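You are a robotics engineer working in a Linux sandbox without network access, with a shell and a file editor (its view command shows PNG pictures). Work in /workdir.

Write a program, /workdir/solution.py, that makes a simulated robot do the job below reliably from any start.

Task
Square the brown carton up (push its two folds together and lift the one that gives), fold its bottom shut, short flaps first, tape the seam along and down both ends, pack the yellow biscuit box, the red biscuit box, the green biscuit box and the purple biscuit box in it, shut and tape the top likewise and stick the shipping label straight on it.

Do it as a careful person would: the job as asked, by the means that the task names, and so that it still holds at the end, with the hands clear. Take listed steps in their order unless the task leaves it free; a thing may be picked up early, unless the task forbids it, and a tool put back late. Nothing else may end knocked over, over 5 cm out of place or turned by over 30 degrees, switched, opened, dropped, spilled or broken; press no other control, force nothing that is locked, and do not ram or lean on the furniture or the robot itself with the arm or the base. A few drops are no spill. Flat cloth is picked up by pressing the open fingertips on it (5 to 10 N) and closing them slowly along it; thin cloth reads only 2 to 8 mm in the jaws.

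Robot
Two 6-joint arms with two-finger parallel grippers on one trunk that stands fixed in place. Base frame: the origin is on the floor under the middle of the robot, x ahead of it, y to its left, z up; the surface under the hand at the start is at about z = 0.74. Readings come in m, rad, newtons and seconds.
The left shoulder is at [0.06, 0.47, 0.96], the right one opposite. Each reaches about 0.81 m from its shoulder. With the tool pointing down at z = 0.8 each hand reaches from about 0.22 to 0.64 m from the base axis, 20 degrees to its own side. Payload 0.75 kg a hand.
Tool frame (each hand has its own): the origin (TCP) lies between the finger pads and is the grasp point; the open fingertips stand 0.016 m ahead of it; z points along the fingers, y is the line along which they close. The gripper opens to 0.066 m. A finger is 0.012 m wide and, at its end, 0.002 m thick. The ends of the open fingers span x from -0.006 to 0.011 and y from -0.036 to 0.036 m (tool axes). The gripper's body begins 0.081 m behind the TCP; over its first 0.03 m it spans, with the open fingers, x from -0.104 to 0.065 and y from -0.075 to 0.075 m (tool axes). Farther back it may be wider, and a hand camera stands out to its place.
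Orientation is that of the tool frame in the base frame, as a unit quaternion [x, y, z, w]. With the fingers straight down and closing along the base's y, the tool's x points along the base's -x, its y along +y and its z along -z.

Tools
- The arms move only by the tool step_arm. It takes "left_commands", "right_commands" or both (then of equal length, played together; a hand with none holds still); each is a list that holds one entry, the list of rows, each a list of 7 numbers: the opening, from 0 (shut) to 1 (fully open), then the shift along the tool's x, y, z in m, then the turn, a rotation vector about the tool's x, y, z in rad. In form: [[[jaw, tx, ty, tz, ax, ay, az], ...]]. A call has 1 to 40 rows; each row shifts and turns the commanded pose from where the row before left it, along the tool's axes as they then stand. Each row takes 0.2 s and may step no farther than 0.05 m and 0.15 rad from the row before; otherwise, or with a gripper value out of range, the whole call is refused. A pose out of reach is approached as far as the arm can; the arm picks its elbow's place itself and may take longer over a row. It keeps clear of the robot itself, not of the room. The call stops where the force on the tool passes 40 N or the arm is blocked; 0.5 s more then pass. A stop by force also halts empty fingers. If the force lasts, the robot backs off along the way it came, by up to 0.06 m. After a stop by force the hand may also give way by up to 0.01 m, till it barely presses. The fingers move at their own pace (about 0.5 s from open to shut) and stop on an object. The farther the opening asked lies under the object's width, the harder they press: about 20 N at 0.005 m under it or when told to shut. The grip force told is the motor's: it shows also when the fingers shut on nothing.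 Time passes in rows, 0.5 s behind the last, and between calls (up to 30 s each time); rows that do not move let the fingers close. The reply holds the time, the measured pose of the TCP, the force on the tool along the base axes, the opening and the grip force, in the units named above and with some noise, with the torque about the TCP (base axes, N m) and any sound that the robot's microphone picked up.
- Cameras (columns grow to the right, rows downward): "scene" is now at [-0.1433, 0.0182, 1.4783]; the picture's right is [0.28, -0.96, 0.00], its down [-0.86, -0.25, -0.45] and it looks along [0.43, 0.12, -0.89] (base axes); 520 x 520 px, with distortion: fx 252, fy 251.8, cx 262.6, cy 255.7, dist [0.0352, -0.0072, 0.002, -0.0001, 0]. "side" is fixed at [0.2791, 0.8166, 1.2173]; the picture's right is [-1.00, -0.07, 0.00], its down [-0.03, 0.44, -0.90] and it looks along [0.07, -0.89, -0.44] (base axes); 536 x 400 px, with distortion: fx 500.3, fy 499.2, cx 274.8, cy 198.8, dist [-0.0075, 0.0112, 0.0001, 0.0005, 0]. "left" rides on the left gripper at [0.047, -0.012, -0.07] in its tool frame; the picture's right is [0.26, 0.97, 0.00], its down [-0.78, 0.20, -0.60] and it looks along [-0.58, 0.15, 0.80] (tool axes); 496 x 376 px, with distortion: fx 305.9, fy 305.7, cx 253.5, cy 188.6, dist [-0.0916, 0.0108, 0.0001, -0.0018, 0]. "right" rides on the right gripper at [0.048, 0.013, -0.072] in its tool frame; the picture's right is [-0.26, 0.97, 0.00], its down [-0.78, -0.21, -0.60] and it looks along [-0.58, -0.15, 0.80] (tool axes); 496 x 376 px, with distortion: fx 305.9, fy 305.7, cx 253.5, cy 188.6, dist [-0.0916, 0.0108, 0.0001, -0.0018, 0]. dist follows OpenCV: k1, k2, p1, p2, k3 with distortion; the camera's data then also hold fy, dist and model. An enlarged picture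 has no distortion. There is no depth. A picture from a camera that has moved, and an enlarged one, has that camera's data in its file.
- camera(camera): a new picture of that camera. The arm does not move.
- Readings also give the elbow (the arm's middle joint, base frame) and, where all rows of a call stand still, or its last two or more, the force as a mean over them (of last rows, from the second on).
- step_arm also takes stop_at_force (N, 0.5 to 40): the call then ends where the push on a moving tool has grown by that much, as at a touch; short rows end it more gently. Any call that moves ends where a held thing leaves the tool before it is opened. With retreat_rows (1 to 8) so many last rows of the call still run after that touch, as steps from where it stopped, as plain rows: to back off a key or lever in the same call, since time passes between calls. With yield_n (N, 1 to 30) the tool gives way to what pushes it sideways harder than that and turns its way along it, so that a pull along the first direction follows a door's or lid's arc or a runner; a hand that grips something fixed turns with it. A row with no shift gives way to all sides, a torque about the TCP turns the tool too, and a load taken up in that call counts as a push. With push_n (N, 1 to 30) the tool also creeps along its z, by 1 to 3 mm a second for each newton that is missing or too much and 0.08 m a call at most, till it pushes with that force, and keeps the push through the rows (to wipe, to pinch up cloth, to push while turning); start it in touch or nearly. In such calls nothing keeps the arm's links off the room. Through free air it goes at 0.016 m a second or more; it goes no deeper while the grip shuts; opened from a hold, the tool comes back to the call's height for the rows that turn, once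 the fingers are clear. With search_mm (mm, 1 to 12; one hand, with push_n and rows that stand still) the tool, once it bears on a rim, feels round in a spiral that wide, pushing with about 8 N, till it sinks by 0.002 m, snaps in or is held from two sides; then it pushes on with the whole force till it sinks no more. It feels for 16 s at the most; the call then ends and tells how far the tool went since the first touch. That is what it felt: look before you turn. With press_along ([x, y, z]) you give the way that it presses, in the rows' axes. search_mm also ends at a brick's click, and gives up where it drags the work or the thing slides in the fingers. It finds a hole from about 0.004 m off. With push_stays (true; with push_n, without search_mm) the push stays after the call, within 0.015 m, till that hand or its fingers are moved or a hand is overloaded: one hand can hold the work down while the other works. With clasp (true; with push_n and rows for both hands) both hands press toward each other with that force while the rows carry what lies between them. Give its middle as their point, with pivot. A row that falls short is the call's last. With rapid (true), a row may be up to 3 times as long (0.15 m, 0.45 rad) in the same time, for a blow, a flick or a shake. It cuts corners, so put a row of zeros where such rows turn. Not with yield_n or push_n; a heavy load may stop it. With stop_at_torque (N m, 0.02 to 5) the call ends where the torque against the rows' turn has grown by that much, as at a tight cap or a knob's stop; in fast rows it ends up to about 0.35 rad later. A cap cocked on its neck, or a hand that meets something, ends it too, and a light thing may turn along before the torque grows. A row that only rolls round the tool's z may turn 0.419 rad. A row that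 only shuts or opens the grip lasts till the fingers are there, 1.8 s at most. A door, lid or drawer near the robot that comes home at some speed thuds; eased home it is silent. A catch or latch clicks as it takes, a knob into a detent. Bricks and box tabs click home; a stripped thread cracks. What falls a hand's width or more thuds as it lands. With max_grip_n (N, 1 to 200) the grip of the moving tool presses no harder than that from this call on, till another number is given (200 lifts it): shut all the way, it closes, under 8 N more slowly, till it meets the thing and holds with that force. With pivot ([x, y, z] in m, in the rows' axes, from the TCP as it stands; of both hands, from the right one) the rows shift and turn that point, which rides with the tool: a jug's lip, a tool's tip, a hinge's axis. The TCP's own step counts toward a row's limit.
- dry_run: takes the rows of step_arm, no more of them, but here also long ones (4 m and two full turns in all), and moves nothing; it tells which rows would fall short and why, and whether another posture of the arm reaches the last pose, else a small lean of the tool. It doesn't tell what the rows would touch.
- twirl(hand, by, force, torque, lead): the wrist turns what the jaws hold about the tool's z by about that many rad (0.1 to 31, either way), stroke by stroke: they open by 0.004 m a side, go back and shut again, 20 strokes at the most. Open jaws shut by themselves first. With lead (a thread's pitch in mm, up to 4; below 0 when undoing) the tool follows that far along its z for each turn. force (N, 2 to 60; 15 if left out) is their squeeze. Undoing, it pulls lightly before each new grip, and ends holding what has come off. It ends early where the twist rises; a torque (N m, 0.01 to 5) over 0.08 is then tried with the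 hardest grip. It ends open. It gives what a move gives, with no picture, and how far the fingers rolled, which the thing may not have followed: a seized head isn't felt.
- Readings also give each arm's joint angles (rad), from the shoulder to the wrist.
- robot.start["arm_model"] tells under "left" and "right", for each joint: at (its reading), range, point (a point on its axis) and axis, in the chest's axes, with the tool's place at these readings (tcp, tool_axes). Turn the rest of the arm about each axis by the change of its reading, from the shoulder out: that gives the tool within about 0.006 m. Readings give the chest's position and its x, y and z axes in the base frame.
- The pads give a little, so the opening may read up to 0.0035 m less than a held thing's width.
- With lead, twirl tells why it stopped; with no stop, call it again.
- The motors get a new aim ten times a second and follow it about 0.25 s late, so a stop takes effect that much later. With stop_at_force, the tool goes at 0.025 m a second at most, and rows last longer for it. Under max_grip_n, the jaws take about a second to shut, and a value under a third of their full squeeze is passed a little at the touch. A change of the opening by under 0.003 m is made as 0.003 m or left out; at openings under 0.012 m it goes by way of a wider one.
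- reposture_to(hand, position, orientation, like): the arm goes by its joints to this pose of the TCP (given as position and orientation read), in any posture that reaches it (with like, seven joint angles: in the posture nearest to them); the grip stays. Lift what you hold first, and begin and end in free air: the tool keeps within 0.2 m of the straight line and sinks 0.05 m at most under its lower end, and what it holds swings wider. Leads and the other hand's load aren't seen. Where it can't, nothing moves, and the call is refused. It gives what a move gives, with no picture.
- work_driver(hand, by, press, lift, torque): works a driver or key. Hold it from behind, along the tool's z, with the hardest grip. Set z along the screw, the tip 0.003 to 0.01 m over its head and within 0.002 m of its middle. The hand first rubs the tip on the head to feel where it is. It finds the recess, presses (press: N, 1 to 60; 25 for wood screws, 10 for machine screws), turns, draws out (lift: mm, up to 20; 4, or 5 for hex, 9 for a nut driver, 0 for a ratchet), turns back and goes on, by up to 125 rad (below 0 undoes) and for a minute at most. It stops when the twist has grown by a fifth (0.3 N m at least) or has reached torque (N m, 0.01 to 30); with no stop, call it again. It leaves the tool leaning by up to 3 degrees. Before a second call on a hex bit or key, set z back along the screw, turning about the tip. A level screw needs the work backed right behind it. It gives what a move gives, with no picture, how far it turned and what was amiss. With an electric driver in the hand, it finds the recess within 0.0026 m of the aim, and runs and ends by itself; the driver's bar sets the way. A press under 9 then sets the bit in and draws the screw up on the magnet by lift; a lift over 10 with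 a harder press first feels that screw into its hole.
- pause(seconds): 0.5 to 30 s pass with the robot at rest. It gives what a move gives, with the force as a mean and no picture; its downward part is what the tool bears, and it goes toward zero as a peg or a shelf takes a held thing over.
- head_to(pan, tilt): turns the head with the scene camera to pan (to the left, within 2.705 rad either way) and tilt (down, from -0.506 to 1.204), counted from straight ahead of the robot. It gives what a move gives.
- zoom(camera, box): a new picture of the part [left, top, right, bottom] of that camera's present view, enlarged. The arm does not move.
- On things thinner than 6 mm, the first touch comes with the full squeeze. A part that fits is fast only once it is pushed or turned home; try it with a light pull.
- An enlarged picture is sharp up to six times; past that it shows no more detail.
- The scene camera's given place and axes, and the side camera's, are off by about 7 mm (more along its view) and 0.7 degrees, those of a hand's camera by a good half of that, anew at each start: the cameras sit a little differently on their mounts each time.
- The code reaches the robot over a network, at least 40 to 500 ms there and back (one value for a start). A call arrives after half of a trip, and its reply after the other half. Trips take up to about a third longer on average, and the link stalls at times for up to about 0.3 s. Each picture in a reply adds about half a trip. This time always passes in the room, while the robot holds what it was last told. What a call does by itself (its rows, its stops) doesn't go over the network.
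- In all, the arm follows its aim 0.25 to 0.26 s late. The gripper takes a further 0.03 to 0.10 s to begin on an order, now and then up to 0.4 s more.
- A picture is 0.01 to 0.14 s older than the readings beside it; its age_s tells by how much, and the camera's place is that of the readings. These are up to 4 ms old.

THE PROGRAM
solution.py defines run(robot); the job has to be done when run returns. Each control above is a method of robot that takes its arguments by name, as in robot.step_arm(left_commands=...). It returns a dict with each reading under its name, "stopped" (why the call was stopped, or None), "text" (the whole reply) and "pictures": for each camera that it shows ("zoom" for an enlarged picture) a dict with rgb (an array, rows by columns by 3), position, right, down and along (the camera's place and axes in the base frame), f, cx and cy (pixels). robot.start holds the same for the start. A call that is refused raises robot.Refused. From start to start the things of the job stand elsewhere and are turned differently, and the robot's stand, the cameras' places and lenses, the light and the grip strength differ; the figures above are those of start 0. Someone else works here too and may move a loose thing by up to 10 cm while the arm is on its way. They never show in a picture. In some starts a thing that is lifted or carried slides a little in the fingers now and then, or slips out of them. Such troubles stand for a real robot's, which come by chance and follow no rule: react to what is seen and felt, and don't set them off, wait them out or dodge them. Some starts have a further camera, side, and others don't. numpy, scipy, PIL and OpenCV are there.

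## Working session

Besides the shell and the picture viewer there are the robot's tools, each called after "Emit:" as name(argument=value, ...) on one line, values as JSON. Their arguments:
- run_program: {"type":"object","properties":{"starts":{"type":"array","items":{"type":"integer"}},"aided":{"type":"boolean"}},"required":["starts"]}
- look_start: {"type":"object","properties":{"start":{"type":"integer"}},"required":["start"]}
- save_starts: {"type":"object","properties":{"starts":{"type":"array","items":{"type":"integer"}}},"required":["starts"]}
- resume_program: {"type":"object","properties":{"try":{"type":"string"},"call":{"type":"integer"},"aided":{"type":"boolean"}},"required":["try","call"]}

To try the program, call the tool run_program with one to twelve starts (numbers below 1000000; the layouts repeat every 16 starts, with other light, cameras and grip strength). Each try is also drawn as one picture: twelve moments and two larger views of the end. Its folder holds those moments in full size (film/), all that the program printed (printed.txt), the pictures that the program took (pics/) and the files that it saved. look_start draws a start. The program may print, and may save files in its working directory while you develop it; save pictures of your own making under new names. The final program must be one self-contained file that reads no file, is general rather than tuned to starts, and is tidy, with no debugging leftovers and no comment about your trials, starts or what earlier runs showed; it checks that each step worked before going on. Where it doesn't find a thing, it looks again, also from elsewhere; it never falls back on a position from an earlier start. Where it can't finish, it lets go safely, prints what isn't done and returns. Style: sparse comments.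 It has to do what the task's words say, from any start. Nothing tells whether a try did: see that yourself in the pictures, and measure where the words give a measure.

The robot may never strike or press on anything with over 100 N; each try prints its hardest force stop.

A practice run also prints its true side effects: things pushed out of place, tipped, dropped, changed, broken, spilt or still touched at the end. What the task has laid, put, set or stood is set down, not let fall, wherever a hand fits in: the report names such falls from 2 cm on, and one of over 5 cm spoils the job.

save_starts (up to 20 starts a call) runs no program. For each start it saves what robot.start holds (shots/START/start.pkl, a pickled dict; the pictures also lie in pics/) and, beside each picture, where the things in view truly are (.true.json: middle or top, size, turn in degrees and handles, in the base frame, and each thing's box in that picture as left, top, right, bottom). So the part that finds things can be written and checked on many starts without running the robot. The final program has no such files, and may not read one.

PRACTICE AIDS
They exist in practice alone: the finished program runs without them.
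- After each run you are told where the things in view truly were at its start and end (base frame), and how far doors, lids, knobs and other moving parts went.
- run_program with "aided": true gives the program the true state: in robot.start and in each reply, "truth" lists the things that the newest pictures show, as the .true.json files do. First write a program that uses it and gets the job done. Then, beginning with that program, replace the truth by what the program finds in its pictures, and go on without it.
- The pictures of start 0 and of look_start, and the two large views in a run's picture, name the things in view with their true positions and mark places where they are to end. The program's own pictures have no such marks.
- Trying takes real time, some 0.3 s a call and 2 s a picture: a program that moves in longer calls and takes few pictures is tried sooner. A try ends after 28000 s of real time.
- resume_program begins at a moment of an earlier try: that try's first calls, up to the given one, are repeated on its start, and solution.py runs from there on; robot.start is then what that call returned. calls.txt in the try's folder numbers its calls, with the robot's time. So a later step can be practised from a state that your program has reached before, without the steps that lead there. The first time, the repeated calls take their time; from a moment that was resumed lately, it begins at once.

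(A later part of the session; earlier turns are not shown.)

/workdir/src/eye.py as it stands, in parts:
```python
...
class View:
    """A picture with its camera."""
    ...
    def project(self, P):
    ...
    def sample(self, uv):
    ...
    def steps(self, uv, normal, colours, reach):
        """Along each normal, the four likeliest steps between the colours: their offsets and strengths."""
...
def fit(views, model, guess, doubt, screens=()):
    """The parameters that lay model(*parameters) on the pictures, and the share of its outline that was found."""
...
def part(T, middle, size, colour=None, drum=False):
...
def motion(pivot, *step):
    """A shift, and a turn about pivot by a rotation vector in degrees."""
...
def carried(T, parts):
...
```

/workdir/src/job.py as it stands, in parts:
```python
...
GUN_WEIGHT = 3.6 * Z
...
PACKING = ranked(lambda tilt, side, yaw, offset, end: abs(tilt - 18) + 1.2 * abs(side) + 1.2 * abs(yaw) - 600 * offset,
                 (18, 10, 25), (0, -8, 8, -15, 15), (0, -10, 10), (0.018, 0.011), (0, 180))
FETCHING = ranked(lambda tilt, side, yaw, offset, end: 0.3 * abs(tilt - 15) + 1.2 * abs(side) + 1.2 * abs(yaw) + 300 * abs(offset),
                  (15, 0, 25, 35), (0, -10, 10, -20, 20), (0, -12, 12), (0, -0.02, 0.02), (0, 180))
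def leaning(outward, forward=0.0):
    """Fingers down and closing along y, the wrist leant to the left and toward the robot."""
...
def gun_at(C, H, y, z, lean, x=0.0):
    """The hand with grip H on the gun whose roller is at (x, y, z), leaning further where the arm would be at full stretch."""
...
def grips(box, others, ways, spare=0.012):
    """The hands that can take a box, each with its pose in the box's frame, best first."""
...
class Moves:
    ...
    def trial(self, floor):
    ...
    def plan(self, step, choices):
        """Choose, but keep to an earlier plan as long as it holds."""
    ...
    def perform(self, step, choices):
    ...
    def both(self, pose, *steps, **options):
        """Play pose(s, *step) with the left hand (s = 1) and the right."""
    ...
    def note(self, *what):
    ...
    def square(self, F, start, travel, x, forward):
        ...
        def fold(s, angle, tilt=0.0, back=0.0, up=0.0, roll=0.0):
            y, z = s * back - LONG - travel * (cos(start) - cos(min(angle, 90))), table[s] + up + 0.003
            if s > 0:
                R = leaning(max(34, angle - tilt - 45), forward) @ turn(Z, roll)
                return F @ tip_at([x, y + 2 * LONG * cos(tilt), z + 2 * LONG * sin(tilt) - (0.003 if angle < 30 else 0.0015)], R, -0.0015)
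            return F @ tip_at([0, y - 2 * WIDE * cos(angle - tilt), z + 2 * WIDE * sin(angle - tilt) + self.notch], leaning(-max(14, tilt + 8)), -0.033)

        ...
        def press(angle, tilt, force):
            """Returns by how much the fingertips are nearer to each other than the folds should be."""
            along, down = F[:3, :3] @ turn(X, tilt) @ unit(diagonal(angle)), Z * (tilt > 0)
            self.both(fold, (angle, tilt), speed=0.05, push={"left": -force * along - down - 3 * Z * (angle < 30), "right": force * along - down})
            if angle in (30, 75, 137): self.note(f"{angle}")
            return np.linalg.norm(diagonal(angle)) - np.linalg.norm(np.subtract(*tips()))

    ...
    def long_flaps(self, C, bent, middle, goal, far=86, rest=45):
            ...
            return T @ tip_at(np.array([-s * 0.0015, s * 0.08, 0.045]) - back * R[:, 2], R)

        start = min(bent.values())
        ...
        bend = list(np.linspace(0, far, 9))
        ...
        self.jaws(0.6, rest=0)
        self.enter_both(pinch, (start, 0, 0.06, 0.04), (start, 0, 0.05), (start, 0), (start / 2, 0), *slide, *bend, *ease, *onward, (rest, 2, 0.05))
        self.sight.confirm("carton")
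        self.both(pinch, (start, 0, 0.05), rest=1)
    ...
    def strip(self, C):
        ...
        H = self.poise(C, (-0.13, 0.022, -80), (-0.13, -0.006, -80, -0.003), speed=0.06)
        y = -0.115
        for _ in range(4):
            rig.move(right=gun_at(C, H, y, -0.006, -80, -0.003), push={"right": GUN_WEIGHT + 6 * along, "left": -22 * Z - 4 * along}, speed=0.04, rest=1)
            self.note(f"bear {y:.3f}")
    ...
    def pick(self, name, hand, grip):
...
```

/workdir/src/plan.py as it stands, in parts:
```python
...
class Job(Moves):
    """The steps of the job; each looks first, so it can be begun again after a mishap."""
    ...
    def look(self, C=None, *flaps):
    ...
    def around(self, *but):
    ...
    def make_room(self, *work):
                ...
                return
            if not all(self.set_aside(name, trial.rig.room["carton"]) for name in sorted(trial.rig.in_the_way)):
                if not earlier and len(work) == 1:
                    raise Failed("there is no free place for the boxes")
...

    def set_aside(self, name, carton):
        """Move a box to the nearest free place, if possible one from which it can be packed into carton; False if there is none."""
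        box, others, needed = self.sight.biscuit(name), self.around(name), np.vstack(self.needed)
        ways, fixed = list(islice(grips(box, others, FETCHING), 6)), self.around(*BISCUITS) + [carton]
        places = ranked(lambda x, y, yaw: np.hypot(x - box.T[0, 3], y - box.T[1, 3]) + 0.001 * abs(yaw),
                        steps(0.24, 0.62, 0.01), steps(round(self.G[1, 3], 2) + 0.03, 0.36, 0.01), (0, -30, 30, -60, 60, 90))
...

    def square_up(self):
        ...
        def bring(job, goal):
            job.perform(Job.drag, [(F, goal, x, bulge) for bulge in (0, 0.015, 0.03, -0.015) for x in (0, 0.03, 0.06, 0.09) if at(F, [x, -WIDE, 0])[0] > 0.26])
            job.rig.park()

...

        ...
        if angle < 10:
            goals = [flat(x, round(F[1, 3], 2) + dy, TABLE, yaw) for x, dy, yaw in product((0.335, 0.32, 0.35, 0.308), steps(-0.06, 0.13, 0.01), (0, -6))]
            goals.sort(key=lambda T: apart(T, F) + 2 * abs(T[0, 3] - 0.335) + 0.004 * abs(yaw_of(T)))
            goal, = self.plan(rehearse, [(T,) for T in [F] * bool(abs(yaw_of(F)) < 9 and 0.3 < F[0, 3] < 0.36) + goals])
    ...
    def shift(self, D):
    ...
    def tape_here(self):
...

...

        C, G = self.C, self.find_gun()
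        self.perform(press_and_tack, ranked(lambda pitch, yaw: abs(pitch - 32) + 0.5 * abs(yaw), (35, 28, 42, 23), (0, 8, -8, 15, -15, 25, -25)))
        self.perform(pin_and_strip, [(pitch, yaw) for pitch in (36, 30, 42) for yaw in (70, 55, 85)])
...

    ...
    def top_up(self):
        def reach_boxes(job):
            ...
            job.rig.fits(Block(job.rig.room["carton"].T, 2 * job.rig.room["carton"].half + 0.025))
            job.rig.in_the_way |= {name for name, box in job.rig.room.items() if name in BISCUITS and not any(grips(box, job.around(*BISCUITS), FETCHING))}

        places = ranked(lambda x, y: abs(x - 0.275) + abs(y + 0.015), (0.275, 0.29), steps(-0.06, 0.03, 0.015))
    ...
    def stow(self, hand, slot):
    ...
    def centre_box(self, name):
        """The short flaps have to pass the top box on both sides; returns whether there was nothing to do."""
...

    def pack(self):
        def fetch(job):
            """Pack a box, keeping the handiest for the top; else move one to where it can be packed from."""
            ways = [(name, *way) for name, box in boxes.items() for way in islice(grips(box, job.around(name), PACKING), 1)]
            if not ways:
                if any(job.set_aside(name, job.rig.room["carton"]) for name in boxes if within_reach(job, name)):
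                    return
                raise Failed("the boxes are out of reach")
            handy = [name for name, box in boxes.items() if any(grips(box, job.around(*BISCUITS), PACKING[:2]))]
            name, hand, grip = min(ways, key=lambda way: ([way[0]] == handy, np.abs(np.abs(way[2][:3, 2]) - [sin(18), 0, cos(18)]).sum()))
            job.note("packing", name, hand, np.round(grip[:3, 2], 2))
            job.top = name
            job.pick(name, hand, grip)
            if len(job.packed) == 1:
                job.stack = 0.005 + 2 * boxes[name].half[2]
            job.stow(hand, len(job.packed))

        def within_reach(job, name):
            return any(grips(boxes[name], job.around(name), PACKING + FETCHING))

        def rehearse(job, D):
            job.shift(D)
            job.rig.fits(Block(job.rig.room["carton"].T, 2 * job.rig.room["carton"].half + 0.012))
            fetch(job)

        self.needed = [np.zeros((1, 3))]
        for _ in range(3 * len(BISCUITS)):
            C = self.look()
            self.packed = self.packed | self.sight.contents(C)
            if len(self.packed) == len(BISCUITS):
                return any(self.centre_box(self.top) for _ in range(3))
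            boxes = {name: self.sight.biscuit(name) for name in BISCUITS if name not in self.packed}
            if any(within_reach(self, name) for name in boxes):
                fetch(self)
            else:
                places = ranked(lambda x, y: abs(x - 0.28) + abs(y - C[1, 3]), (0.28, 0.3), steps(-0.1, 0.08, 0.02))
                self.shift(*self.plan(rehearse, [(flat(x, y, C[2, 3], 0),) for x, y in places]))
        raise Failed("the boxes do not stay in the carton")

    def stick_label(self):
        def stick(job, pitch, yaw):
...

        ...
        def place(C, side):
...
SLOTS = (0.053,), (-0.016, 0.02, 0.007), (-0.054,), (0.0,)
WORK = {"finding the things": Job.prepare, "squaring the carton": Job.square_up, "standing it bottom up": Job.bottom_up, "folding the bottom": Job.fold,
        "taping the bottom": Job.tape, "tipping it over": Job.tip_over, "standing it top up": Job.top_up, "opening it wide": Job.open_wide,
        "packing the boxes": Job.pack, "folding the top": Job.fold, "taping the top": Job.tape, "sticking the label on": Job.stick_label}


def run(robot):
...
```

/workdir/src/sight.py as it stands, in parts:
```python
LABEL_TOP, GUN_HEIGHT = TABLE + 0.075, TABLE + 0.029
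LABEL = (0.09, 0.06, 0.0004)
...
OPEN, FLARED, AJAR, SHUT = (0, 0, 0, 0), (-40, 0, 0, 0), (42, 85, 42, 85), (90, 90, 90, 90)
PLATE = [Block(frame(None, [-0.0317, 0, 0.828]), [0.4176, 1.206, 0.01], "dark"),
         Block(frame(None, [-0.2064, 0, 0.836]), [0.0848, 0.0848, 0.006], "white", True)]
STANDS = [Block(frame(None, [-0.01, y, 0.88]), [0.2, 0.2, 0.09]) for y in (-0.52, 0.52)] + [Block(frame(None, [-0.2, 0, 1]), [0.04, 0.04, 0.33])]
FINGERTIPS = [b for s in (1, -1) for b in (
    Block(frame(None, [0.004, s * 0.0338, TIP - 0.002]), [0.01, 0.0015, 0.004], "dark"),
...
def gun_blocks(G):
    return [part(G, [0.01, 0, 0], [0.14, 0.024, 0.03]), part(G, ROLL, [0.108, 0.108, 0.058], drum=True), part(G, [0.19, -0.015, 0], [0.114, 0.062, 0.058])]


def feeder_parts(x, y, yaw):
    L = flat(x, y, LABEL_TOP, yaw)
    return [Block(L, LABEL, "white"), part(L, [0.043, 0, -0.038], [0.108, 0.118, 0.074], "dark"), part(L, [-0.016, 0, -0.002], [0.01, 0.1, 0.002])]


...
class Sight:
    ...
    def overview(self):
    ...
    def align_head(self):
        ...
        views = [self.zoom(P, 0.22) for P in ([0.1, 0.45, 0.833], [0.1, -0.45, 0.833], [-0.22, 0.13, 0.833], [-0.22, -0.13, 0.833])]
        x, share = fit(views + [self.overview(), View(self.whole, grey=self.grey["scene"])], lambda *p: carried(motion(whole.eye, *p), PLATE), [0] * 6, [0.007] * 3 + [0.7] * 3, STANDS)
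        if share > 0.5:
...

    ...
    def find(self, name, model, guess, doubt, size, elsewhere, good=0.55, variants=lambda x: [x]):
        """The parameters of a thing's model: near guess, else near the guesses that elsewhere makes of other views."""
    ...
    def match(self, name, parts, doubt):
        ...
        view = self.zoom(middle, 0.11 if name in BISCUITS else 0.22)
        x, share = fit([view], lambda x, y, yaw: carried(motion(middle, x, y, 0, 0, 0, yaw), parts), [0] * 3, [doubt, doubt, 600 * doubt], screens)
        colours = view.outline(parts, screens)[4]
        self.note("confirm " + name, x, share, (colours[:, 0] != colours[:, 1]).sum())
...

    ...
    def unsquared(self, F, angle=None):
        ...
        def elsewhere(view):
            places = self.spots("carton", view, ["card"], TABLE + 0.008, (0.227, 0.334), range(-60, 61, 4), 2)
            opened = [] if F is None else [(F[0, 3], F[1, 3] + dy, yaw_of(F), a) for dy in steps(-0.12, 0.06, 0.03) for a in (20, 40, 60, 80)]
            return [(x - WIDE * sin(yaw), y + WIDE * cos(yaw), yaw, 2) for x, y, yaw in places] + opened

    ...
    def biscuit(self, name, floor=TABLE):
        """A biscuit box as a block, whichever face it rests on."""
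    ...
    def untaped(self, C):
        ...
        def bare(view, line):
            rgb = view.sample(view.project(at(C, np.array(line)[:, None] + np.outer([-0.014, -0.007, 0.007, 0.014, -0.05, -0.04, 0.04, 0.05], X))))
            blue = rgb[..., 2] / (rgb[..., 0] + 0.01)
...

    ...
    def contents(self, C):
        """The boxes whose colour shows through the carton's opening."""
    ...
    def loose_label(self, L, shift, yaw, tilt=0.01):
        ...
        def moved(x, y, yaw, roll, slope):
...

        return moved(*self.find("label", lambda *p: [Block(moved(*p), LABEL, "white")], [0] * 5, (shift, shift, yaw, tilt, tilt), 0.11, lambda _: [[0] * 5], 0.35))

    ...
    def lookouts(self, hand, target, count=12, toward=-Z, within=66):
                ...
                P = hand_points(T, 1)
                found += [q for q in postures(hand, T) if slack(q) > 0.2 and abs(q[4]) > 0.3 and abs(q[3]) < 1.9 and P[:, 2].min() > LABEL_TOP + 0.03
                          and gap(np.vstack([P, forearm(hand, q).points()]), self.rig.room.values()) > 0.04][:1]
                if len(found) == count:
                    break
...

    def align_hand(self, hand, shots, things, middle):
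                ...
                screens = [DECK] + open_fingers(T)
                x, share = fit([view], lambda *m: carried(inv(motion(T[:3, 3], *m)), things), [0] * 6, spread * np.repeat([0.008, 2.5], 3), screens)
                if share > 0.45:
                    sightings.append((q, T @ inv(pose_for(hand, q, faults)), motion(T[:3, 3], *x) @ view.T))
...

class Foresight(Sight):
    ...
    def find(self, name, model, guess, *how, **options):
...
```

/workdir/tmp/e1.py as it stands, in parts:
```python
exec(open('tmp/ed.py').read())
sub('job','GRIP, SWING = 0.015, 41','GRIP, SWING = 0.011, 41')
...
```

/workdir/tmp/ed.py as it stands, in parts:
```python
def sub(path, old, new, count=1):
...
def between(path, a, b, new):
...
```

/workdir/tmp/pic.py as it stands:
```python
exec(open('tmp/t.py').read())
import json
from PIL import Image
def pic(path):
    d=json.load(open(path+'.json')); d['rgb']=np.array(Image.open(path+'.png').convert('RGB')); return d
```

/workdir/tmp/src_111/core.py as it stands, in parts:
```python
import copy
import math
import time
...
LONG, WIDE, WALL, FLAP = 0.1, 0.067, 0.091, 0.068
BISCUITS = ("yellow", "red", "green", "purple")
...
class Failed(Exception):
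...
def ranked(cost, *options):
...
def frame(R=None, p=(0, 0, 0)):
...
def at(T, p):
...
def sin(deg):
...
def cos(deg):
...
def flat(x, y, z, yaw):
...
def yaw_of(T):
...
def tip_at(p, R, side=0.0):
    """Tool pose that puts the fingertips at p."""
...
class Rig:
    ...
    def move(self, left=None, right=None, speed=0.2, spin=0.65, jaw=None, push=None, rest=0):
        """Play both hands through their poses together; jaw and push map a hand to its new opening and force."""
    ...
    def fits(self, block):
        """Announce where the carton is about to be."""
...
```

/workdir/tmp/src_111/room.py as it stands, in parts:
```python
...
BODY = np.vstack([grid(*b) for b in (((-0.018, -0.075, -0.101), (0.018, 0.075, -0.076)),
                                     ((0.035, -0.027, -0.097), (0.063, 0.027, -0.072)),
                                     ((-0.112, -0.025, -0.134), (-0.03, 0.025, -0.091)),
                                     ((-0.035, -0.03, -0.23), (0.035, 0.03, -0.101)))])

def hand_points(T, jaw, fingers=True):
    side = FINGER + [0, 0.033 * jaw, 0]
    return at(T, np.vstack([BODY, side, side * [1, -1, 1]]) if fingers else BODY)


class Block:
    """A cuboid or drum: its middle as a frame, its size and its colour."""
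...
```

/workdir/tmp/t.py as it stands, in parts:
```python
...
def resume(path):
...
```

```bash
cd /workdir; rm -rf tmp/src_113; cp -r src tmp/src_113; python3 - <<'E'
exec(open('tmp/ed.py').read())
between('plan','    def pack(self):','    def stick_label','''    def pack(self):
        def fetch(job):
            """Pack the next box; if no hand can take it for that, first move it or its nearest neighbour."""
            for hand, grip in grips(box, job.around(name), PACKING):
                job.note("packing", name, hand, np.round(grip[:3, 2], 2))
                job.top = name
                job.pick(name, hand, grip)
                if len(job.packed) == 1:
                    job.stack = 0.005 + 2 * box.half[2]
                return job.stow(hand, len(job.packed))
            for needed in hand_room(job):
                for other in sorted(boxes, key=lambda other: np.linalg.norm((boxes[other].T - box.T)[:, 3])):
                    if job.set_aside(other, job.around(other), needed * (other != name)):
                        return
            raise Failed(f"the {name} box is out of reach")

        def hand_room(job):
            return [hand_points(box.T @ grip, 1) for _, grip in islice(grips(box, job.around(*BISCUITS), PACKING + FETCHING), 1)]

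        def rehearse(job, D):
            job.shift(D)
            job.rig.fits(Block(job.rig.room["carton"].T, 2 * job.rig.room["carton"].half + 0.012))
            fetch(job)

        for _ in range(3 * len(BISCUITS)):
            C = self.look()
            self.packed = self.packed | self.sight.contents(C)
            if len(self.packed) == len(BISCUITS):
                return any(self.centre_box(self.top) for _ in range(3))
            boxes = {name: self.sight.biscuit(name) for name in BISCUITS if name not in self.packed}
            name, box = next(iter(boxes.items()))
            if hand_room(self):
                fetch(self)
            else:
                places = ranked(lambda x, y: abs(x - 0.28) + abs(y - C[1, 3]), (0.28, 0.3), steps(-0.1, 0.08, 0.02))
                self.shift(*self.plan(rehearse, [(flat(x, y, C[2, 3], 0),) for x, y in places]))
        raise Failed("the boxes do not stay in the carton")

''')
sub('plan','''    def set_aside(self, name, carton):
        """Move a box to the nearest free place, if possible one from which it can be packed into carton; False if there is none."""
        box, others, needed = self.sight.biscuit(name), self.around(name), np.vstack(self.needed)
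        ways, fixed = list(islice(grips(box, others, FETCHING), 6)), self.around(*BISCUITS) + [carton]
''','''    def set_aside(self, name, fixed, needed):
        """Move a box off the needed points, to where the fixed things leave room to take it again; False if there is no such place."""
        box, others = self.sight.biscuit(name), self.around(name)
        ways = list(islice(grips(box, others, FETCHING), 6))
        if not ways:
            return False
''')
sub('plan','''            if not all(self.set_aside(name, trial.rig.room["carton"]) for name in sorted(trial.rig.in_the_way)):
''','''            fixed = self.around(*BISCUITS) + [trial.rig.room["carton"]]
            if not all(self.set_aside(name, fixed, np.vstack(self.needed)) for name in sorted(trial.rig.in_the_way)):
''')
sub('room','''def hand_points(T, jaw, fingers=True):''','''def hand_points(T, jaw):''')
sub('room','''np.vstack([BODY, side, side * [1, -1, 1]]) if fingers else BODY)''','''np.vstack([BODY, side, side * [1, -1, 1]]))''')
sub('room','''0.092])


HAND =''','''0.092])
HAND =''')
sub('sight','''for y in (-0.52, 0.52)] + [Block(frame(None, [-0.2, 0, 1]), [0.04, 0.04, 0.33])]''','''for y in (-0.52, 0.52)]
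MAST = Block(frame(None, [-0.2, 0, 1]), [0.04, 0.04, 0.33])''')
sub('sight','''drum=True), part(G, [0.19, -0.015''','''drum=True),
            part(G, [0.19, -0.015''')
sub('sight','''"dark"), part(L, [-0.016''','''"dark"),
            part(L, [-0.016''')
sub('sight','''        x, share = fit(views + [self.overview(), View(self.whole, grey=self.grey["scene"])], lambda *p: carried(motion(whole.eye, *p), PLATE), [0] * 6, [0.007] * 3 + [0.7] * 3, STANDS)''',
'''        views += [self.overview(), View(self.whole, grey=self.grey["scene"])]
        x, share = fit(views, lambda *p: carried(motion(whole.eye, *p), PLATE), [0] * 6, [0.007] * 3 + [0.7] * 3, STANDS + [MAST])''')
sub('sight','''parts), [0] * 3, [doubt, doubt''','''parts),
                       [0] * 3, [doubt, doubt''')
sub('sight','''yaw_of(F), a) for dy in steps''','''yaw_of(F), a)
                                           for dy in steps''')
sub('sight','''            rgb = view.sample(view.project(at(C, np.array(line)[:, None] + np.outer([-0.014, -0.007, 0.007, 0.014, -0.05, -0.04, 0.04, 0.05], X))))''',
'''            across = np.outer([-0.014, -0.007, 0.007, 0.014, -0.05, -0.04, 0.04, 0.05], X)
            rgb = view.sample(view.project(at(C, np.array(line)[:, None] + across)))''')
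sub('sight','''        return moved(*self.find("label", lambda *p: [Block(moved(*p), LABEL, "white")], [0] * 5, (shift, shift, yaw, tilt, tilt), 0.11, lambda _: [[0] * 5], 0.35))''',
'''        doubt, guess = (shift, shift, yaw, tilt, tilt), [0] * 5
        return moved(*self.find("label", lambda *p: [Block(moved(*p), LABEL, "white")], guess, doubt, 0.11, lambda _: [guess], 0.35))''')
sub('sight',''' < 1.9 and P[:, 2].min() > LABEL_TOP + 0.03
''',''' < 1.9
                          and P[:, 2].min() > LABEL_TOP + 0.03
''')
sub('sight','''things), [0] * 6, spread''','''things),
                               [0] * 6, spread''')
sub('job','''            return F @ tip_at([0, y - 2 * WIDE * cos(angle - tilt), z + 2 * WIDE * sin(angle - tilt) + self.notch], leaning(-max(14, tilt + 8)), -0.033)''',
'''            p = [0, y - 2 * WIDE * cos(angle - tilt), z + 2 * WIDE * sin(angle - tilt) + self.notch]
            return F @ tip_at(p, leaning(-max(14, tilt + 8)), -0.033)''')
sub('job','''            self.both(fold, (angle, tilt), speed=0.05, push={"left": -force * along - down - 3 * Z * (angle < 30), "right": force * along - down})''',
'''            push = {"left": -force * along - down - 3 * Z * (angle < 30), "right": force * along - down}
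            self.both(fold, (angle, tilt), speed=0.05, push=push)''')
sub('job','''(start / 2, 0), *slide, *bend''','''(start / 2, 0),
                        *slide, *bend''')
sub('job','''        y = -0.115
        for _ in range(4):
            rig.move(right=gun_at(C, H, y, -0.006, -80, -0.003), push={"right": GUN_WEIGHT + 6 * along, "left": -22 * Z - 4 * along}, speed=0.04, rest=1)''',
'''        y, push = -0.115, {"right": GUN_WEIGHT + 6 * along, "left": -22 * Z - 4 * along}
        for _ in range(4):
            rig.move(right=gun_at(C, H, y, -0.006, -80, -0.003), push=push, speed=0.04, rest=1)''')
sub('plan','''            job.perform(Job.drag, [(F, goal, x, bulge) for bulge in (0, 0.015, 0.03, -0.015) for x in (0, 0.03, 0.06, 0.09) if at(F, [x, -WIDE, 0])[0] > 0.26])''',
'''            xs = [x for x in (0, 0.03, 0.06, 0.09) if at(F, [x, -WIDE, 0])[0] > 0.26]
            job.perform(Job.drag, [(F, goal, x, bulge) for bulge in (0, 0.015, 0.03, -0.015) for x in xs])''')
sub('plan','''TABLE, yaw) for x, dy, yaw in product''','''TABLE, yaw)
                     for x, dy, yaw in product''')
sub('plan','''        self.perform(press_and_tack, ranked(lambda pitch, yaw: abs(pitch - 32) + 0.5 * abs(yaw), (35, 28, 42, 23), (0, 8, -8, 15, -15, 25, -25)))''',
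'''        ways = ranked(lambda pitch, yaw: abs(pitch - 32) + 0.5 * abs(yaw), (35, 28, 42, 23), (0, 8, -8, 15, -15, 25, -25))
        self.perform(press_and_tack, ways)''')
sub('plan','''job.rig.room.items() if name in BISCUITS and not any''','''job.rig.room.items()
                                   if name in BISCUITS and not any''')
between('plan','WORK = {','\n\ndef run','''WORK = {"finding the things": Job.prepare, "squaring the carton": Job.square_up, "standing it bottom up": Job.bottom_up,
        "folding the bottom": Job.fold, "taping the bottom": Job.tape, "tipping it over": Job.tip_over,
        "standing it top up": Job.top_up, "opening it wide": Job.open_wide, "packing the boxes": Job.pack,
        "folding the top": Job.fold, "taping the top": Job.tape, "sticking the label on": Job.stick_label}
''')
sub('core','import copy\n','"""Squares a carton up, shuts and tapes its bottom, packs four biscuit boxes, shuts and tapes its top and labels it."""\nimport copy\n')
E
grep -n "needed" src/plan.py | cut -c1-150; cat > tmp/packtest.py <<'E'
exec(open('/workdir/tmp/pic.py').read())
import sys,time
for f in sys.argv[1:]:
    j=resume(f+'/cp8.pkl'); j.label_yaw=None; t=j.trial(-0.6); t0=time.time(); out=[]
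    t.packed=set(); got=set()
    t.sight.contents=lambda C: set(got)
    t.centre_box=lambda name: True
    t.note=lambda tag,*w: (out.append(tag[:5]+' '+' '.join(map(fmt,w[:3]))) if tag=='aside' else None, got.add(w[0]) if tag=='packing' and t.top_level else None)
    t.top_level=True
    try: t.pack()
    except Failed as e: out.append('FAILED '+str(e))
    print(f,'%.2f'%t.rig.rating,'%.0fs'%(time.time()-t0),out,t.rig.in_the_way)
E
python3 tmp/packtest.py 096_start36 096_start41 096_start44 096_start46 111_start48 111_start49 111_start58
```

```text
22:        self.packed, self.top, self.stack, self.needed, self.label_yaw = set(), None, 0.038, [], None
109:            earlier, self.needed = self.needed, self.needed + trial.rig.swept
113:            if not all(self.set_aside(name, fixed, np.vstack(self.needed)) for name in sorted(trial.rig.in_the_way)):
116:                work, self.needed = work[:1], []
118:    def set_aside(self, name, fixed, needed):
119:        """Move a box off the needed points, to where the fixed things leave room to take it again; False if there is no such place."""
127:        free = [there for there in free if gap(there.points(), others, False) > 0.01 and there.gap(needed) > 0.012]
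349:            for needed in hand_room(job):
351:                    if job.set_aside(other, job.around(other), needed * (other != name)):
096_start36 0.77 3s ['aside yellow left (0.380 0.170 0)'] {'red'}
096_start41 0.99 2s ['aside red left (0.550 0.030 0)'] {'red'}
096_start44 0.92 2s ['aside green left (0.540 0.030 0)'] {'green', 'purple'}
096_start46 0.89 2s ['aside green right (0.550 -0.010 30)'] {'green', 'purple'}
111_start48 0.82 0s [] {'green'}
111_start49 0.67 0s [] {'purple'}
111_start58 0.58 0s [] {'green'}
```

```bash
cd /workdir; ./F; cp solution.py tmp/final_114.py; rm -rf tmp/src_114; cp -r src tmp/src_114
./O 3 2>&1 | tail -3; python3 -c "
import re;s=open('solution.py').read();print(re.findall(r'.*(?:note|open\(|import).*',s)[:20])"
```

```text
2333 lines 
== 3 square_up 1 5s | bottom_up 0.92 R/deck 0s | fold 1 1s | tape 1 1s | tip_over 1 0s | top_up 0.92 L/deck 0s | open_wide 1 0s | pack 1 red 0s | fold 1 1s | tape 1 1s | stick_label 1 0s | 
['import copy', 'import math', 'import time', 'from contextlib import suppress', 'from functools import cache, cached_property, partial', 'from itertools import islice, product', 'from math import acos, atan2, degrees, hypot, pi', 'import cv2', 'import numpy as np', 'from scipy.optimize import least_squares', 'from scipy.spatial.transform import Rotation as Rot']
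```

```bash
cd /workdir; cmp solution.py tmp/final_114.py && echo same
```

```text
same
```

Emit:
run_program(starts=[64,65,66,68,69,70,72,73,75,76,78,79], aided=false)

```text
start 64: the program ran to its end; ended at 2041 s after 917 calls; force stops 0; side effects: none; picture: runs/114_start64/film.png
truly, at the start (base frame, m): yellow biscuit box middle [0.527, 0.162, 0.756], turned 110.0 degrees; brown carton inside top [0.212, 0.024, 0.811], turned -102.0 degrees; red biscuit box middle [0.4, 0.151, 0.756], turned 57.0 degrees; green biscuit box middle [0.523, 0.033, 0.756], turned -115.0 degrees; purple biscuit box middle [0.419, -0.078, 0.756], turned 0.0 degrees; shipping label middle [0.362, 0.313, 0.815], turned -91.0 degrees; brown carton front top flap middle [0.33, 0.0, 0.742], turned to 0.0 degrees (shut 90.0, open 0.0); brown carton left top flap middle [0.332, 0.032, 0.748], turned to 0.0 degrees (shut 90.0, open 0.0); brown carton back top flap middle [0.302, -0.133, 0.75], turned to 0.0 degrees (shut 90.0, open 0.0); brown carton left wall middle [0.258, 0.048, 0.748], turned to 2.0 degrees (shut 90.0, open 0.0); brown carton back wall middle [0.224, -0.116, 0.75], turned to 178.0 degrees (shut 90.0, open 0.0); label feeder middle [0.4, 0.312, 0.777], turned -91.0 degrees; red tape gun middle [0.368, -0.222, 0.769], turned 7.0 degrees; brown carton left bottom flap middle [0.183, 0.063, 0.748], turned to 0.0 degrees (shut 90.0, open 0.0); brown carton back bottom flap middle [0.146, -0.1, 0.75], turned to 0.0 degrees (shut 90.0, open 0.0); cashew cookie middle [0.349, 0.437, 0.759], turned 51.0 degrees
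truly, at the end (base frame, m): brown carton middle [0.431, 0.003, 0.787], turned -62.0 degrees; yellow biscuit box middle [0.351, 0.041, 0.764], turned -148.0 degrees; brown carton inside top [0.369, -0.03, 0.748], turned -62.0 degrees; red biscuit box middle [0.387, -0.012, 0.76], turned 29.0 degrees; green biscuit box middle [0.415, -0.085, 0.764], turned 25.0 degrees; purple biscuit box middle [0.391, -0.022, 0.793], turned 29.0 degrees; shipping label middle [0.395, -0.012, 0.835], turned -152.0 degrees; baked pineapple tart middle [0.233, 0.495, 0.759], turned 4.0 degrees; chocolate tart middle [0.291, 0.495, 0.759], turned -43.0 degrees; cashew cookie middle [0.233, 0.553, 0.759], turned -90.0 degrees; baked pineapple tart middle [0.291, 0.553, 0.759], turned 51.0 degrees; chocolate tart middle [0.233, 0.437, 0.759], turned -90.0 degrees; cashew cookie middle [0.291, 0.437, 0.759], turned 4.0 degrees; chocolate tart middle [0.349, 0.495, 0.759], turned 51.0 degrees; chocolate tart middle [0.349, 0.553, 0.759], turned 4.0 degrees; cashew cookie middle [0.349, 0.437, 0.759], turned 51.0 degrees
truly, parts that move: brown carton front top flap turns from 90 (shut) to 0 (open) degrees: 0 at the start, -73.1 to 90.4 on the way, 89.7 at the end; brown carton left top flap turns from 90 (shut) to 0 (open) degrees: 0 at the start, -0.2 to 134.5 on the way, 89.8 at the end; brown carton back top flap turns from 90 (shut) to 0 (open) degrees: 0 at the start, -0.3 to 90.4 on the way, 90.1 at the end; brown carton left wall turns from 90 (shut) to 0 (open) degrees: 2 at the start, 2 to 135 on the way, 90.4 at the end; brown carton back wall turns from 90 (shut) to 0 (open) degrees: 178 at the start, 45 to 178 on the way, 89.6 at the end; brown carton left bottom flap turns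 from 90 (shut) to 0 (open) degrees: 0 at the start, -1 to 142.5 on the way, 89.7 at the end; brown carton back bottom flap turns from 90 (shut) to 0 (open) degrees: 0 at the start, -1.2 to 90.7 on the way, 90 at the end; brown carton front bottom flap turns from 90 (shut) to 0 (open) degrees: 0 at the start, -1.5 to 90.6 on the way, 90 at the end
Done.

start 65: the program ran to its end; ended at 1713 s after 788 calls; force stops 0; side effects: none; picture: runs/114_start65/film.png
truly, at the start (base frame, m): brown carton middle [0.295, -0.024, 0.742], turned -98.0 degrees; yellow biscuit box middle [0.493, 0.064, 0.756], turned -78.0 degrees; brown carton inside top [0.256, -0.019, 0.811], turned -98.0 degrees; red biscuit box middle [0.543, -0.03, 0.756], turned 8.0 degrees; green biscuit box middle [0.464, -0.177, 0.756], turned -4.0 degrees; purple biscuit box middle [0.567, -0.171, 0.756], turned 99.0 degrees; shipping label middle [0.4, 0.187, 0.815], turned -91.0 degrees; brown carton back wall middle [0.277, -0.158, 0.75], turned to 178.0 degrees (shut 90.0, open 0.0); brown carton back bottom flap middle [0.198, -0.147, 0.75], turned to 0.0 degrees (shut 90.0, open 0.0); brown carton back top flap middle [0.357, -0.169, 0.75], turned to 0.0 degrees (shut 90.0, open 0.0); brown carton left bottom flap middle [0.224, 0.018, 0.748], turned to 0.0 degrees (shut 90.0, open 0.0); brown carton left wall middle [0.3, 0.008, 0.748], turned to 2.0 degrees (shut 90.0, open 0.0); brown carton front bottom flap middle [0.216, -0.013, 0.742], turned to 0.0 degrees (shut 90.0, open 0.0); label feeder middle [0.438, 0.187, 0.777], turned -91.0 degrees; brown carton front top flap middle [0.375, -0.035, 0.742], turned to 0.0 degrees (shut 90.0, open 0.0); brown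 carton left top flap middle [0.375, -0.002, 0.748], turned to 0.0 degrees (shut 90.0, open 0.0)
truly, at the end (base frame, m): brown carton middle [0.431, 0.008, 0.787], turned -60.0 degrees; yellow biscuit box middle [0.36, 0.047, 0.764], turned 31.0 degrees; brown carton inside top [0.371, -0.027, 0.748], turned -60.0 degrees; red biscuit box middle [0.386, -0.01, 0.76], turned 29.0 degrees; green biscuit box middle [0.412, -0.074, 0.764], turned 25.0 degrees; purple biscuit box middle [0.384, -0.018, 0.793], turned 29.0 degrees; shipping label middle [0.339, -0.041, 0.835], turned -150.0 degrees; cashew cookie middle [0.283, 0.453, 0.759], turned -90.0 degrees; tiffin handle middle [0.32, 0.595, 0.769], turned -90.0 degrees; baked pineapple tart middle [0.341, 0.453, 0.759], turned 51.0 degrees; black thumb nut middle [0.25, 0.563, 0.749], turned -90.0 degrees; baked pineapple tart middle [0.283, 0.395, 0.759], turned 4.0 degrees; chocolate tart middle [0.341, 0.395, 0.759], turned -43.0 degrees; chocolate tart middle [0.399, 0.453, 0.759], turned 4.0 degrees; chocolate tart middle [0.283, 0.337, 0.759], turned -90.0 degrees; chocolate tart middle [0.399, 0.395, 0.759], turned 51.0 degrees
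truly, parts that move: brown carton back wall turns from 90 (shut) to 0 (open) degrees: 178 at the start, 45 to 178 on the way, 89.5 at the end; brown carton back bottom flap turns from 90 (shut) to 0 (open) degrees: 0 at the start, -0.3 to 90.4 on the way, 90 at the end; brown carton back top flap turns from 90 (shut) to 0 (open) degrees: 0 at the start, -0.2 to 90.5 on the way, 90.3 at the end; brown carton left bottom flap turns from 90 (shut) to 0 (open) degrees: 0 at the start, -0.4 to 142.1 on the way, 89.7 at the end; brown carton left wall turns from 90 (shut) to 0 (open) degrees: 2 at the start, 2 to 135 on the way, 90.5 at the end; brown carton front bottom flap turns from 90 (shut) to 0 (open) degrees: 0 at the start, 0 to 90.4 on the way, 90 at the end; brown carton front top flap turns from 90 (shut) to 0 (open) degrees: 0 at the start, -74.3 to 90.5 on the way, 89.9 at the end; brown carton left top flap turns from 90 (shut) to 0 (open) degrees: 0 at the start, -1.8 to 134.6 on the way, 90 at the end
Done.

start 66: the program ran to its end; ended at 1484 s after 766 calls; force stops 0; side effects: none; picture: runs/114_start66/film.png
truly, at the start (base frame, m): brown carton middle [0.364, -0.065, 0.742], turned -101.0 degrees; yellow biscuit box middle [0.561, -0.026, 0.756], turned -134.0 degrees; brown carton inside top [0.325, -0.057, 0.811], turned -101.0 degrees; red biscuit box middle [0.371, 0.125, 0.756], turned -65.0 degrees; green biscuit box middle [0.526, -0.167, 0.756], turned -2.0 degrees; purple biscuit box middle [0.511, -0.259, 0.756], turned 1.0 degrees; shipping label middle [0.496, 0.124, 0.815], turned -85.0 degrees; brown carton back wall middle [0.338, -0.197, 0.75], turned to 178.0 degrees (shut 90.0, open 0.0);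 brown carton back top flap middle [0.416, -0.213, 0.75], turned to 0.0 degrees (shut 90.0, open 0.0); brown carton left bottom flap middle [0.296, -0.018, 0.748], turned to 0.0 degrees (shut 90.0, open 0.0); brown carton left wall middle [0.37, -0.033, 0.748], turned to 2.0 degrees (shut 90.0, open 0.0); brown carton back bottom flap middle [0.259, -0.181, 0.75], turned to 0.0 degrees (shut 90.0, open 0.0); label feeder middle [0.533, 0.127, 0.777], turned -85.0 degrees; brown carton front bottom flap middle [0.285, -0.049, 0.742], turned to 0.0 degrees (shut 90.0, open 0.0); red tape gun middle [0.391, -0.385, 0.769], turned 0.0 degrees; brown carton left top flap middle [0.445, -0.048, 0.748], turned to 0.0 degrees (shut 90.0, open 0.0)
truly, at the end (base frame, m): brown carton middle [0.434, 0.004, 0.787], turned -62.0 degrees; yellow biscuit box middle [0.366, 0.037, 0.764], turned -151.0 degrees; brown carton inside top [0.373, -0.029, 0.748], turned -62.0 degrees; red biscuit box middle [0.39, -0.021, 0.76], turned -152.0 degrees; green biscuit box middle [0.425, -0.072, 0.764], turned 23.0 degrees; purple biscuit box middle [0.39, -0.017, 0.793], turned 27.0 degrees; shipping label middle [0.346, -0.043, 0.835], turned -151.0 degrees; tiffin handle middle [0.32, 0.545, 0.769], turned -90.0 degrees; black thumb nut middle [0.25, 0.513, 0.749], turned -90.0 degrees; cashew cookie middle [0.283, 0.403, 0.759], turned -90.0 degrees; baked pineapple tart middle [0.341, 0.403, 0.759], turned 51.0 degrees; baked pineapple tart middle [0.283, 0.345, 0.759], turned 4.0 degrees; chocolate tart middle [0.399, 0.403, 0.759], turned 4.0 degrees; chocolate tart middle [0.341, 0.345, 0.759], turned -43.0 degrees; red tape gun middle [0.385, -0.386, 0.769], turned -1.0 degrees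; tiffin carrier base middle [0.44, 0.55, 0.803], turned -90.0 degrees
truly, parts that move: brown carton back wall turns from 90 (shut) to 0 (open) degrees: 178 at the start, 45 to 178 on the way, 89.7 at the end; brown carton back top flap turns from 90 (shut) to 0 (open) degrees: 0 at the start, -0.5 to 90.4 on the way, 90.3 at the end; brown carton left bottom flap turns from 90 (shut) to 0 (open) degrees: 0 at the start, -0.5 to 142.2 on the way, 89.7 at the end; brown carton left wall turns from 90 (shut) to 0 (open) degrees: 2 at the start, 2 to 135 on the way, 90.3 at the end; brown carton back bottom flap turns from 90 (shut) to 0 (open) degrees: 0 at the start, -0.3 to 90.4 on the way, 90 at the end; brown carton front bottom flap turns from 90 (shut) to 0 (open) degrees: 0 at the start, -0.1 to 90.4 on the way, 90 at the end; brown carton left top flap turns from 90 (shut) to 0 (open) degrees: 0 at the start, -0.5 to 134.6 on the way, 90 at the end; brown carton front top flap turns from 90 (shut) to 0 (open) degrees: 0 at the start, -74.4 to 90.4 on the way, 90 at the end
Done.

start 68: the program crashed; ended at 178 s after 119 calls; force stops 0; side effects: none; picture: runs/114_start68/film.png
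truly, at the start (base frame, m): brown carton middle [0.38, -0.048, 0.742], turned -90.0 degrees; yellow biscuit box middle [0.381, 0.138, 0.756], turned 106.0 degrees; brown carton inside top [0.34, -0.048, 0.811], turned -90.0 degrees; red biscuit box middle [0.577, -0.03, 0.756], turned 4.0 degrees; green biscuit box middle [0.578, -0.138, 0.756], turned 176.0 degrees; purple biscuit box middle [0.565, -0.239, 0.756], turned -2.0 degrees; shipping label middle [0.483, 0.15, 0.815], turned -90.0 degrees; brown carton left bottom flap middle [0.304, -0.015, 0.748], turned to 0.0 degrees (shut 90.0, open 0.0); brown carton left wall middle [0.38, -0.015, 0.748], turned to 2.0 degrees (shut 90.0, open 0.0); brown carton back wall middle [0.38, -0.182, 0.75], turned to 178.0 degrees (shut 90.0, open 0.0); brown carton front bottom flap middle [0.3, -0.048, 0.742], turned to 0.0 degrees (shut 90.0, open 0.0); brown carton left top flap middle [0.456, -0.015, 0.748], turned to 0.0 degrees (shut 90.0, open 0.0); label feeder middle [0.521, 0.15, 0.777], turned -90.0 degrees; brown carton back bottom flap middle [0.3, -0.182, 0.75], turned to 0.0 degrees (shut 90.0, open 0.0); brown carton back top flap middle [0.46, -0.183, 0.75], turned to 0.0 degrees (shut 90.0, open 0.0); chocolate tart middle [0.333, 0.287, 0.759], turned -90.0 degrees
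truly, at the end (base frame, m): brown carton middle [0.38, -0.048, 0.742], turned -90.0 degrees; yellow biscuit box middle [0.381, 0.138, 0.756], turned 106.0 degrees; brown carton inside top [0.34, -0.048, 0.811], turned -90.0 degrees; red biscuit box middle [0.577, -0.03, 0.756], turned 4.0 degrees; green biscuit box middle [0.578, -0.138, 0.756], turned 176.0 degrees; purple biscuit box middle [0.565, -0.239, 0.756], turned -2.0 degrees; shipping label middle [0.483, 0.15, 0.815], turned -90.0 degrees; tiffin handle middle [0.37, 0.545, 0.769], turned -90.0 degrees; black thumb nut middle [0.3, 0.513, 0.749], turned -90.0 degrees; cashew cookie middle [0.333, 0.403, 0.759], turned -90.0 degrees; baked pineapple tart middle [0.391, 0.403, 0.759], turned 51.0 degrees; baked pineapple tart middle [0.333, 0.345, 0.759], turned 4.0 degrees; chocolate tart middle [0.391, 0.345, 0.759], turned -43.0 degrees; chocolate tart middle [0.449, 0.403, 0.759], turned 4.0 degrees; chocolate tart middle [0.333, 0.287, 0.759], turned -90.0 degrees; yellow tiffin tier middle [0.345, 0.7, 0.755], turned 0.0 degrees
truly, parts that move: brown carton left bottom flap turns from 90 (shut) to 0 (open) degrees: 0 at the start, 0 to 0 on the way, 0 at the end; brown carton left wall turns from 90 (shut) to 0 (open) degrees: 2 at the start, 2 to 2 on the way, 2 at the end; brown carton back wall turns from 90 (shut) to 0 (open) degrees: 178 at the start, 178 to 178 on the way, 178 at the end; brown carton front bottom flap turns from 90 (shut) to 0 (open) degrees: 0 at the start, 0 to 0 on the way, 0 at the end; brown carton left top flap turns from 90 (shut) to 0 (open) degrees: 0 at the start, 0 to 0 on the way, 0 at the end; brown carton back bottom flap turns from 90 (shut) to 0 (open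) degrees: 0 at the start, 0 to 0 on the way, 0 at the end; brown carton back top flap turns from 90 (shut) to 0 (open) degrees: 0 at the start, 0 to 0 on the way, 0 at the end; brown carton front top flap turns from 90 (shut) to 0 (open) degrees: 0 at the start, 0 to 0 on the way, 0 at the end
Traceback (most recent call last):
  File "solution.py", line 2323, in run
    work[n](job)
    ~~~~~~~^^^^^
  File "solution.py", line 2064, in square_up
    goal, = self.plan(rehearse, [(T,) for T in [F] * bool(abs(yaw_of(F)) < 9 and 0.3 < F[0, 3] < 0.36) + goals])
            ~~~~~~~~~^^^^^^^^^^^^^^^^^^^^^^^^^^^^^^^^^^^^^^^^^^^^^^^^^^^^^^^^^^^^^^^^^^^^^^^^^^^^^^^^^^^^^^^^^^^
  File "solution.py", line 1367, in plan
    if not (choice and any(all(map(np.allclose, choice, c)) for c in choices) and self.rating(step, choice, least) > least):
                                                                                  ~~~~~~~~~~~^^^^^^^^^^^^^^^^^^^^^
  File "solution.py", line 1343, in rating
    step(trial, *choice)
    ~~~~^^^^^^^^^^^^^^^^
  File "solution.py", line 2054, in rehearse
    open_up(job, goal)
    ~~~~~~~^^^^^^^^^^^
  File "solution.py", line 2046, in open_up
    job.C = job.perform(Job.square, [(F, angle, travel, *hand) for travel, hand in ways])
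            ~~~~~~~~~~~^^^^^^^^^^^^^^^^^^^^^^^^^^^^^^^^^^^^^^^^^^^^^^^^^^^^^^^^^^^^^^^^^^
  File "solution.py", line 1372, in perform
    return step(self, *self.choose(step, choices)[0])
                       ~~~~~~~~~~~^^^^^^^^^^^^^^^
  File "solution.py", line 1355, in choose
    value = self.rating(step, choice, merit + handicap) - handicap
            ~~~~~~~~~~~^^^^^^^^^^^^^^^^^^^^^^^^^^^^^^^^
  File "solution.py", line 1343, in rating
    step(trial, *choice)
    ~~~~^^^^^^^^^^^^^^^^
  File "solution.py", line 1468, in square
    rig.settle(*HANDS[shut:], within=0.0007)
                ~~~~~^^^^^^^
TypeError: slice indices must be integers or None or have an __index__ method

start 69: the program ran to its end; ended at 2475 s after 917 calls; force stops 0; side effects: none; picture: runs/114_start69/film.png
truly, at the start (base frame, m): brown carton middle [0.33, -0.098, 0.742], turned -90.0 degrees; yellow biscuit box middle [0.515, -0.037, 0.756], turned 2.0 degrees; brown carton inside top [0.29, -0.098, 0.811], turned -90.0 degrees; red biscuit box middle [0.515, -0.121, 0.756], turned -1.0 degrees; green biscuit box middle [0.515, -0.205, 0.756], turned 1.0 degrees; purple biscuit box middle [0.498, -0.303, 0.756], turned 60.0 degrees; shipping label middle [0.433, 0.1, 0.815], turned -90.0 degrees; red tape gun middle [0.384, -0.427, 0.769], turned 0.0 degrees; brown carton right top flap middle [0.406, -0.265, 0.744], turned to -0.0 degrees (shut 90.0, open 0.0); brown carton back top flap middle [0.41, -0.232, 0.75], turned to 0.0 degrees (shut 90.0, open 0.0); brown carton right wall middle [0.33, -0.265, 0.744], turned to 2.0 degrees (shut 90.0, open 0.0); brown carton back wall middle [0.33, -0.232, 0.75], turned to 178.0 degrees (shut 90.0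, open 0.0); label feeder middle [0.471, 0.1, 0.777], turned -90.0 degrees; brown carton left wall middle [0.33, -0.065, 0.748], turned to 2.0 degrees (shut 90.0, open 0.0); brown carton right bottom flap middle [0.254, -0.265, 0.744], turned to -0.0 degrees (shut 90.0, open 0.0); brown carton left top flap middle [0.406, -0.065, 0.748], turned to 0.0 degrees (shut 90.0, open 0.0)
truly, at the end (base frame, m): brown carton middle [0.421, 0.01, 0.787], turned -53.0 degrees; yellow biscuit box middle [0.335, 0.029, 0.764], turned 39.0 degrees; brown carton inside top [0.366, -0.032, 0.748], turned -53.0 degrees; red biscuit box middle [0.381, -0.015, 0.76], turned 35.0 degrees; green biscuit box middle [0.42, -0.07, 0.764], turned 29.0 degrees; purple biscuit box middle [0.379, -0.023, 0.793], turned 35.0 degrees; shipping label middle [0.337, -0.051, 0.835], turned -143.0 degrees; tiffin handle middle [0.32, 0.495, 0.769], turned -90.0 degrees; black thumb nut middle [0.25, 0.463, 0.749], turned -90.0 degrees; cashew cookie middle [0.283, 0.353, 0.759], turned -90.0 degrees; red tape gun middle [0.378, -0.43, 0.769], turned -11.0 degrees; baked pineapple tart middle [0.341, 0.353, 0.759], turned 51.0 degrees; yellow tiffin tier middle [0.295, 0.65, 0.755], turned 0.0 degrees; tiffin carrier base middle [0.44, 0.5, 0.803], turned -90.0 degrees; chocolate tart middle [0.399, 0.353, 0.759], turned 4.0 degrees; baked pineapple tart middle [0.283, 0.295, 0.759], turned 4.0 degrees
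truly, parts that move: brown carton right top flap turns from 90 (shut) to 0 (open) degrees: -0 at the start, -0.6 to 135 on the way, 90 at the end; brown carton back top flap turns from 90 (shut) to 0 (open) degrees: 0 at the start, -0.6 to 90.4 on the way, 90.3 at the end; brown carton right wall turns from 90 (shut) to 0 (open) degrees: 2 at the start, 2 to 135 on the way, 90.6 at the end; brown carton back wall turns from 90 (shut) to 0 (open) degrees: 178 at the start, 45 to 178 on the way, 89.4 at the end; brown carton left wall turns from 90 (shut) to 0 (open) degrees: 2 at the start, 2 to 135 on the way, 90.6 at the end; brown carton right bottom flap turns from 90 (shut) to 0 (open) degrees: -0 at the start, -1.4 to 140.9 on the way, 89.7 at the end; brown carton left top flap turns from 90 (shut) to 0 (open) degrees: 0 at the start, -0.5 to 134.7 on the way, 90 at the end; brown carton back bottom flap turns from 90 (shut) to 0 (open) degrees: 0 at the start, -1 to 90.4 on the way, 90 at the end
Done.

start 70: the program ran to its end; ended at 390 s after 240 calls; force stops 5, the hardest at 67 N; side effects: none; picture: runs/114_start70/film.png
truly, at the start (base frame, m): brown carton middle [0.367, -0.024, 0.742], turned -114.0 degrees; yellow biscuit box middle [0.523, 0.175, 0.756], turned 85.0 degrees; brown carton inside top [0.331, -0.008, 0.811], turned -114.0 degrees; red biscuit box middle [0.538, 0.074, 0.756], turned -81.0 degrees; green biscuit box middle [0.541, -0.07, 0.756], turned -31.0 degrees; purple biscuit box middle [0.534, -0.194, 0.756], turned -35.0 degrees; shipping label middle [0.345, 0.192, 0.815], turned -82.0 degrees; label feeder middle [0.382, 0.197, 0.777], turned -82.0 degrees; cashew cookie middle [0.399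, 0.337, 0.759], turned 51.0 degrees; baked pineapple tart middle [0.457, 0.337, 0.759], turned -43.0 degrees; cashew cookie middle [0.341, 0.337, 0.759], turned 4.0 degrees; brown carton back wall middle [0.313, -0.147, 0.75], turned to 178.0 degrees (shut 90.0, open 0.0); brown carton back top flap middle [0.386, -0.179, 0.75], turned to 0.0 degrees (shut 90.0, open 0.0); chocolate tart middle [0.283, 0.337, 0.759], turned -90.0 degrees; brown carton back bottom flap middle [0.239, -0.115, 0.75], turned to 0.0 degrees (shut 90.0, open 0.0); chocolate tart middle [0.399, 0.395, 0.759], turned 51.0 degrees
truly, at the end (base frame, m): brown carton middle [0.319, -0.019, 0.742], turned -91.0 degrees; yellow biscuit box middle [0.523, 0.175, 0.756], turned 85.0 degrees; brown carton inside top [0.28, -0.019, 0.811], turned -91.0 degrees; red biscuit box middle [0.538, 0.074, 0.756], turned -81.0 degrees; green biscuit box middle [0.541, -0.07, 0.756], turned -31.0 degrees; purple biscuit box middle [0.534, -0.194, 0.756], turned -35.0 degrees; shipping label middle [0.345, 0.192, 0.815], turned -82.0 degrees; cashew cookie middle [0.283, 0.453, 0.759], turned -90.0 degrees; tiffin handle middle [0.32, 0.595, 0.769], turned -90.0 degrees; baked pineapple tart middle [0.341, 0.453, 0.759], turned 51.0 degrees; black thumb nut middle [0.25, 0.563, 0.749], turned -90.0 degrees; baked pineapple tart middle [0.283, 0.395, 0.759], turned 4.0 degrees; chocolate tart middle [0.341, 0.395, 0.759], turned -43.0 degrees; chocolate tart middle [0.399, 0.453, 0.759], turned 4.0 degrees; chocolate tart middle [0.283, 0.337, 0.759], turned -90.0 degrees; chocolate tart middle [0.399, 0.395, 0.759], turned 51.0 degrees
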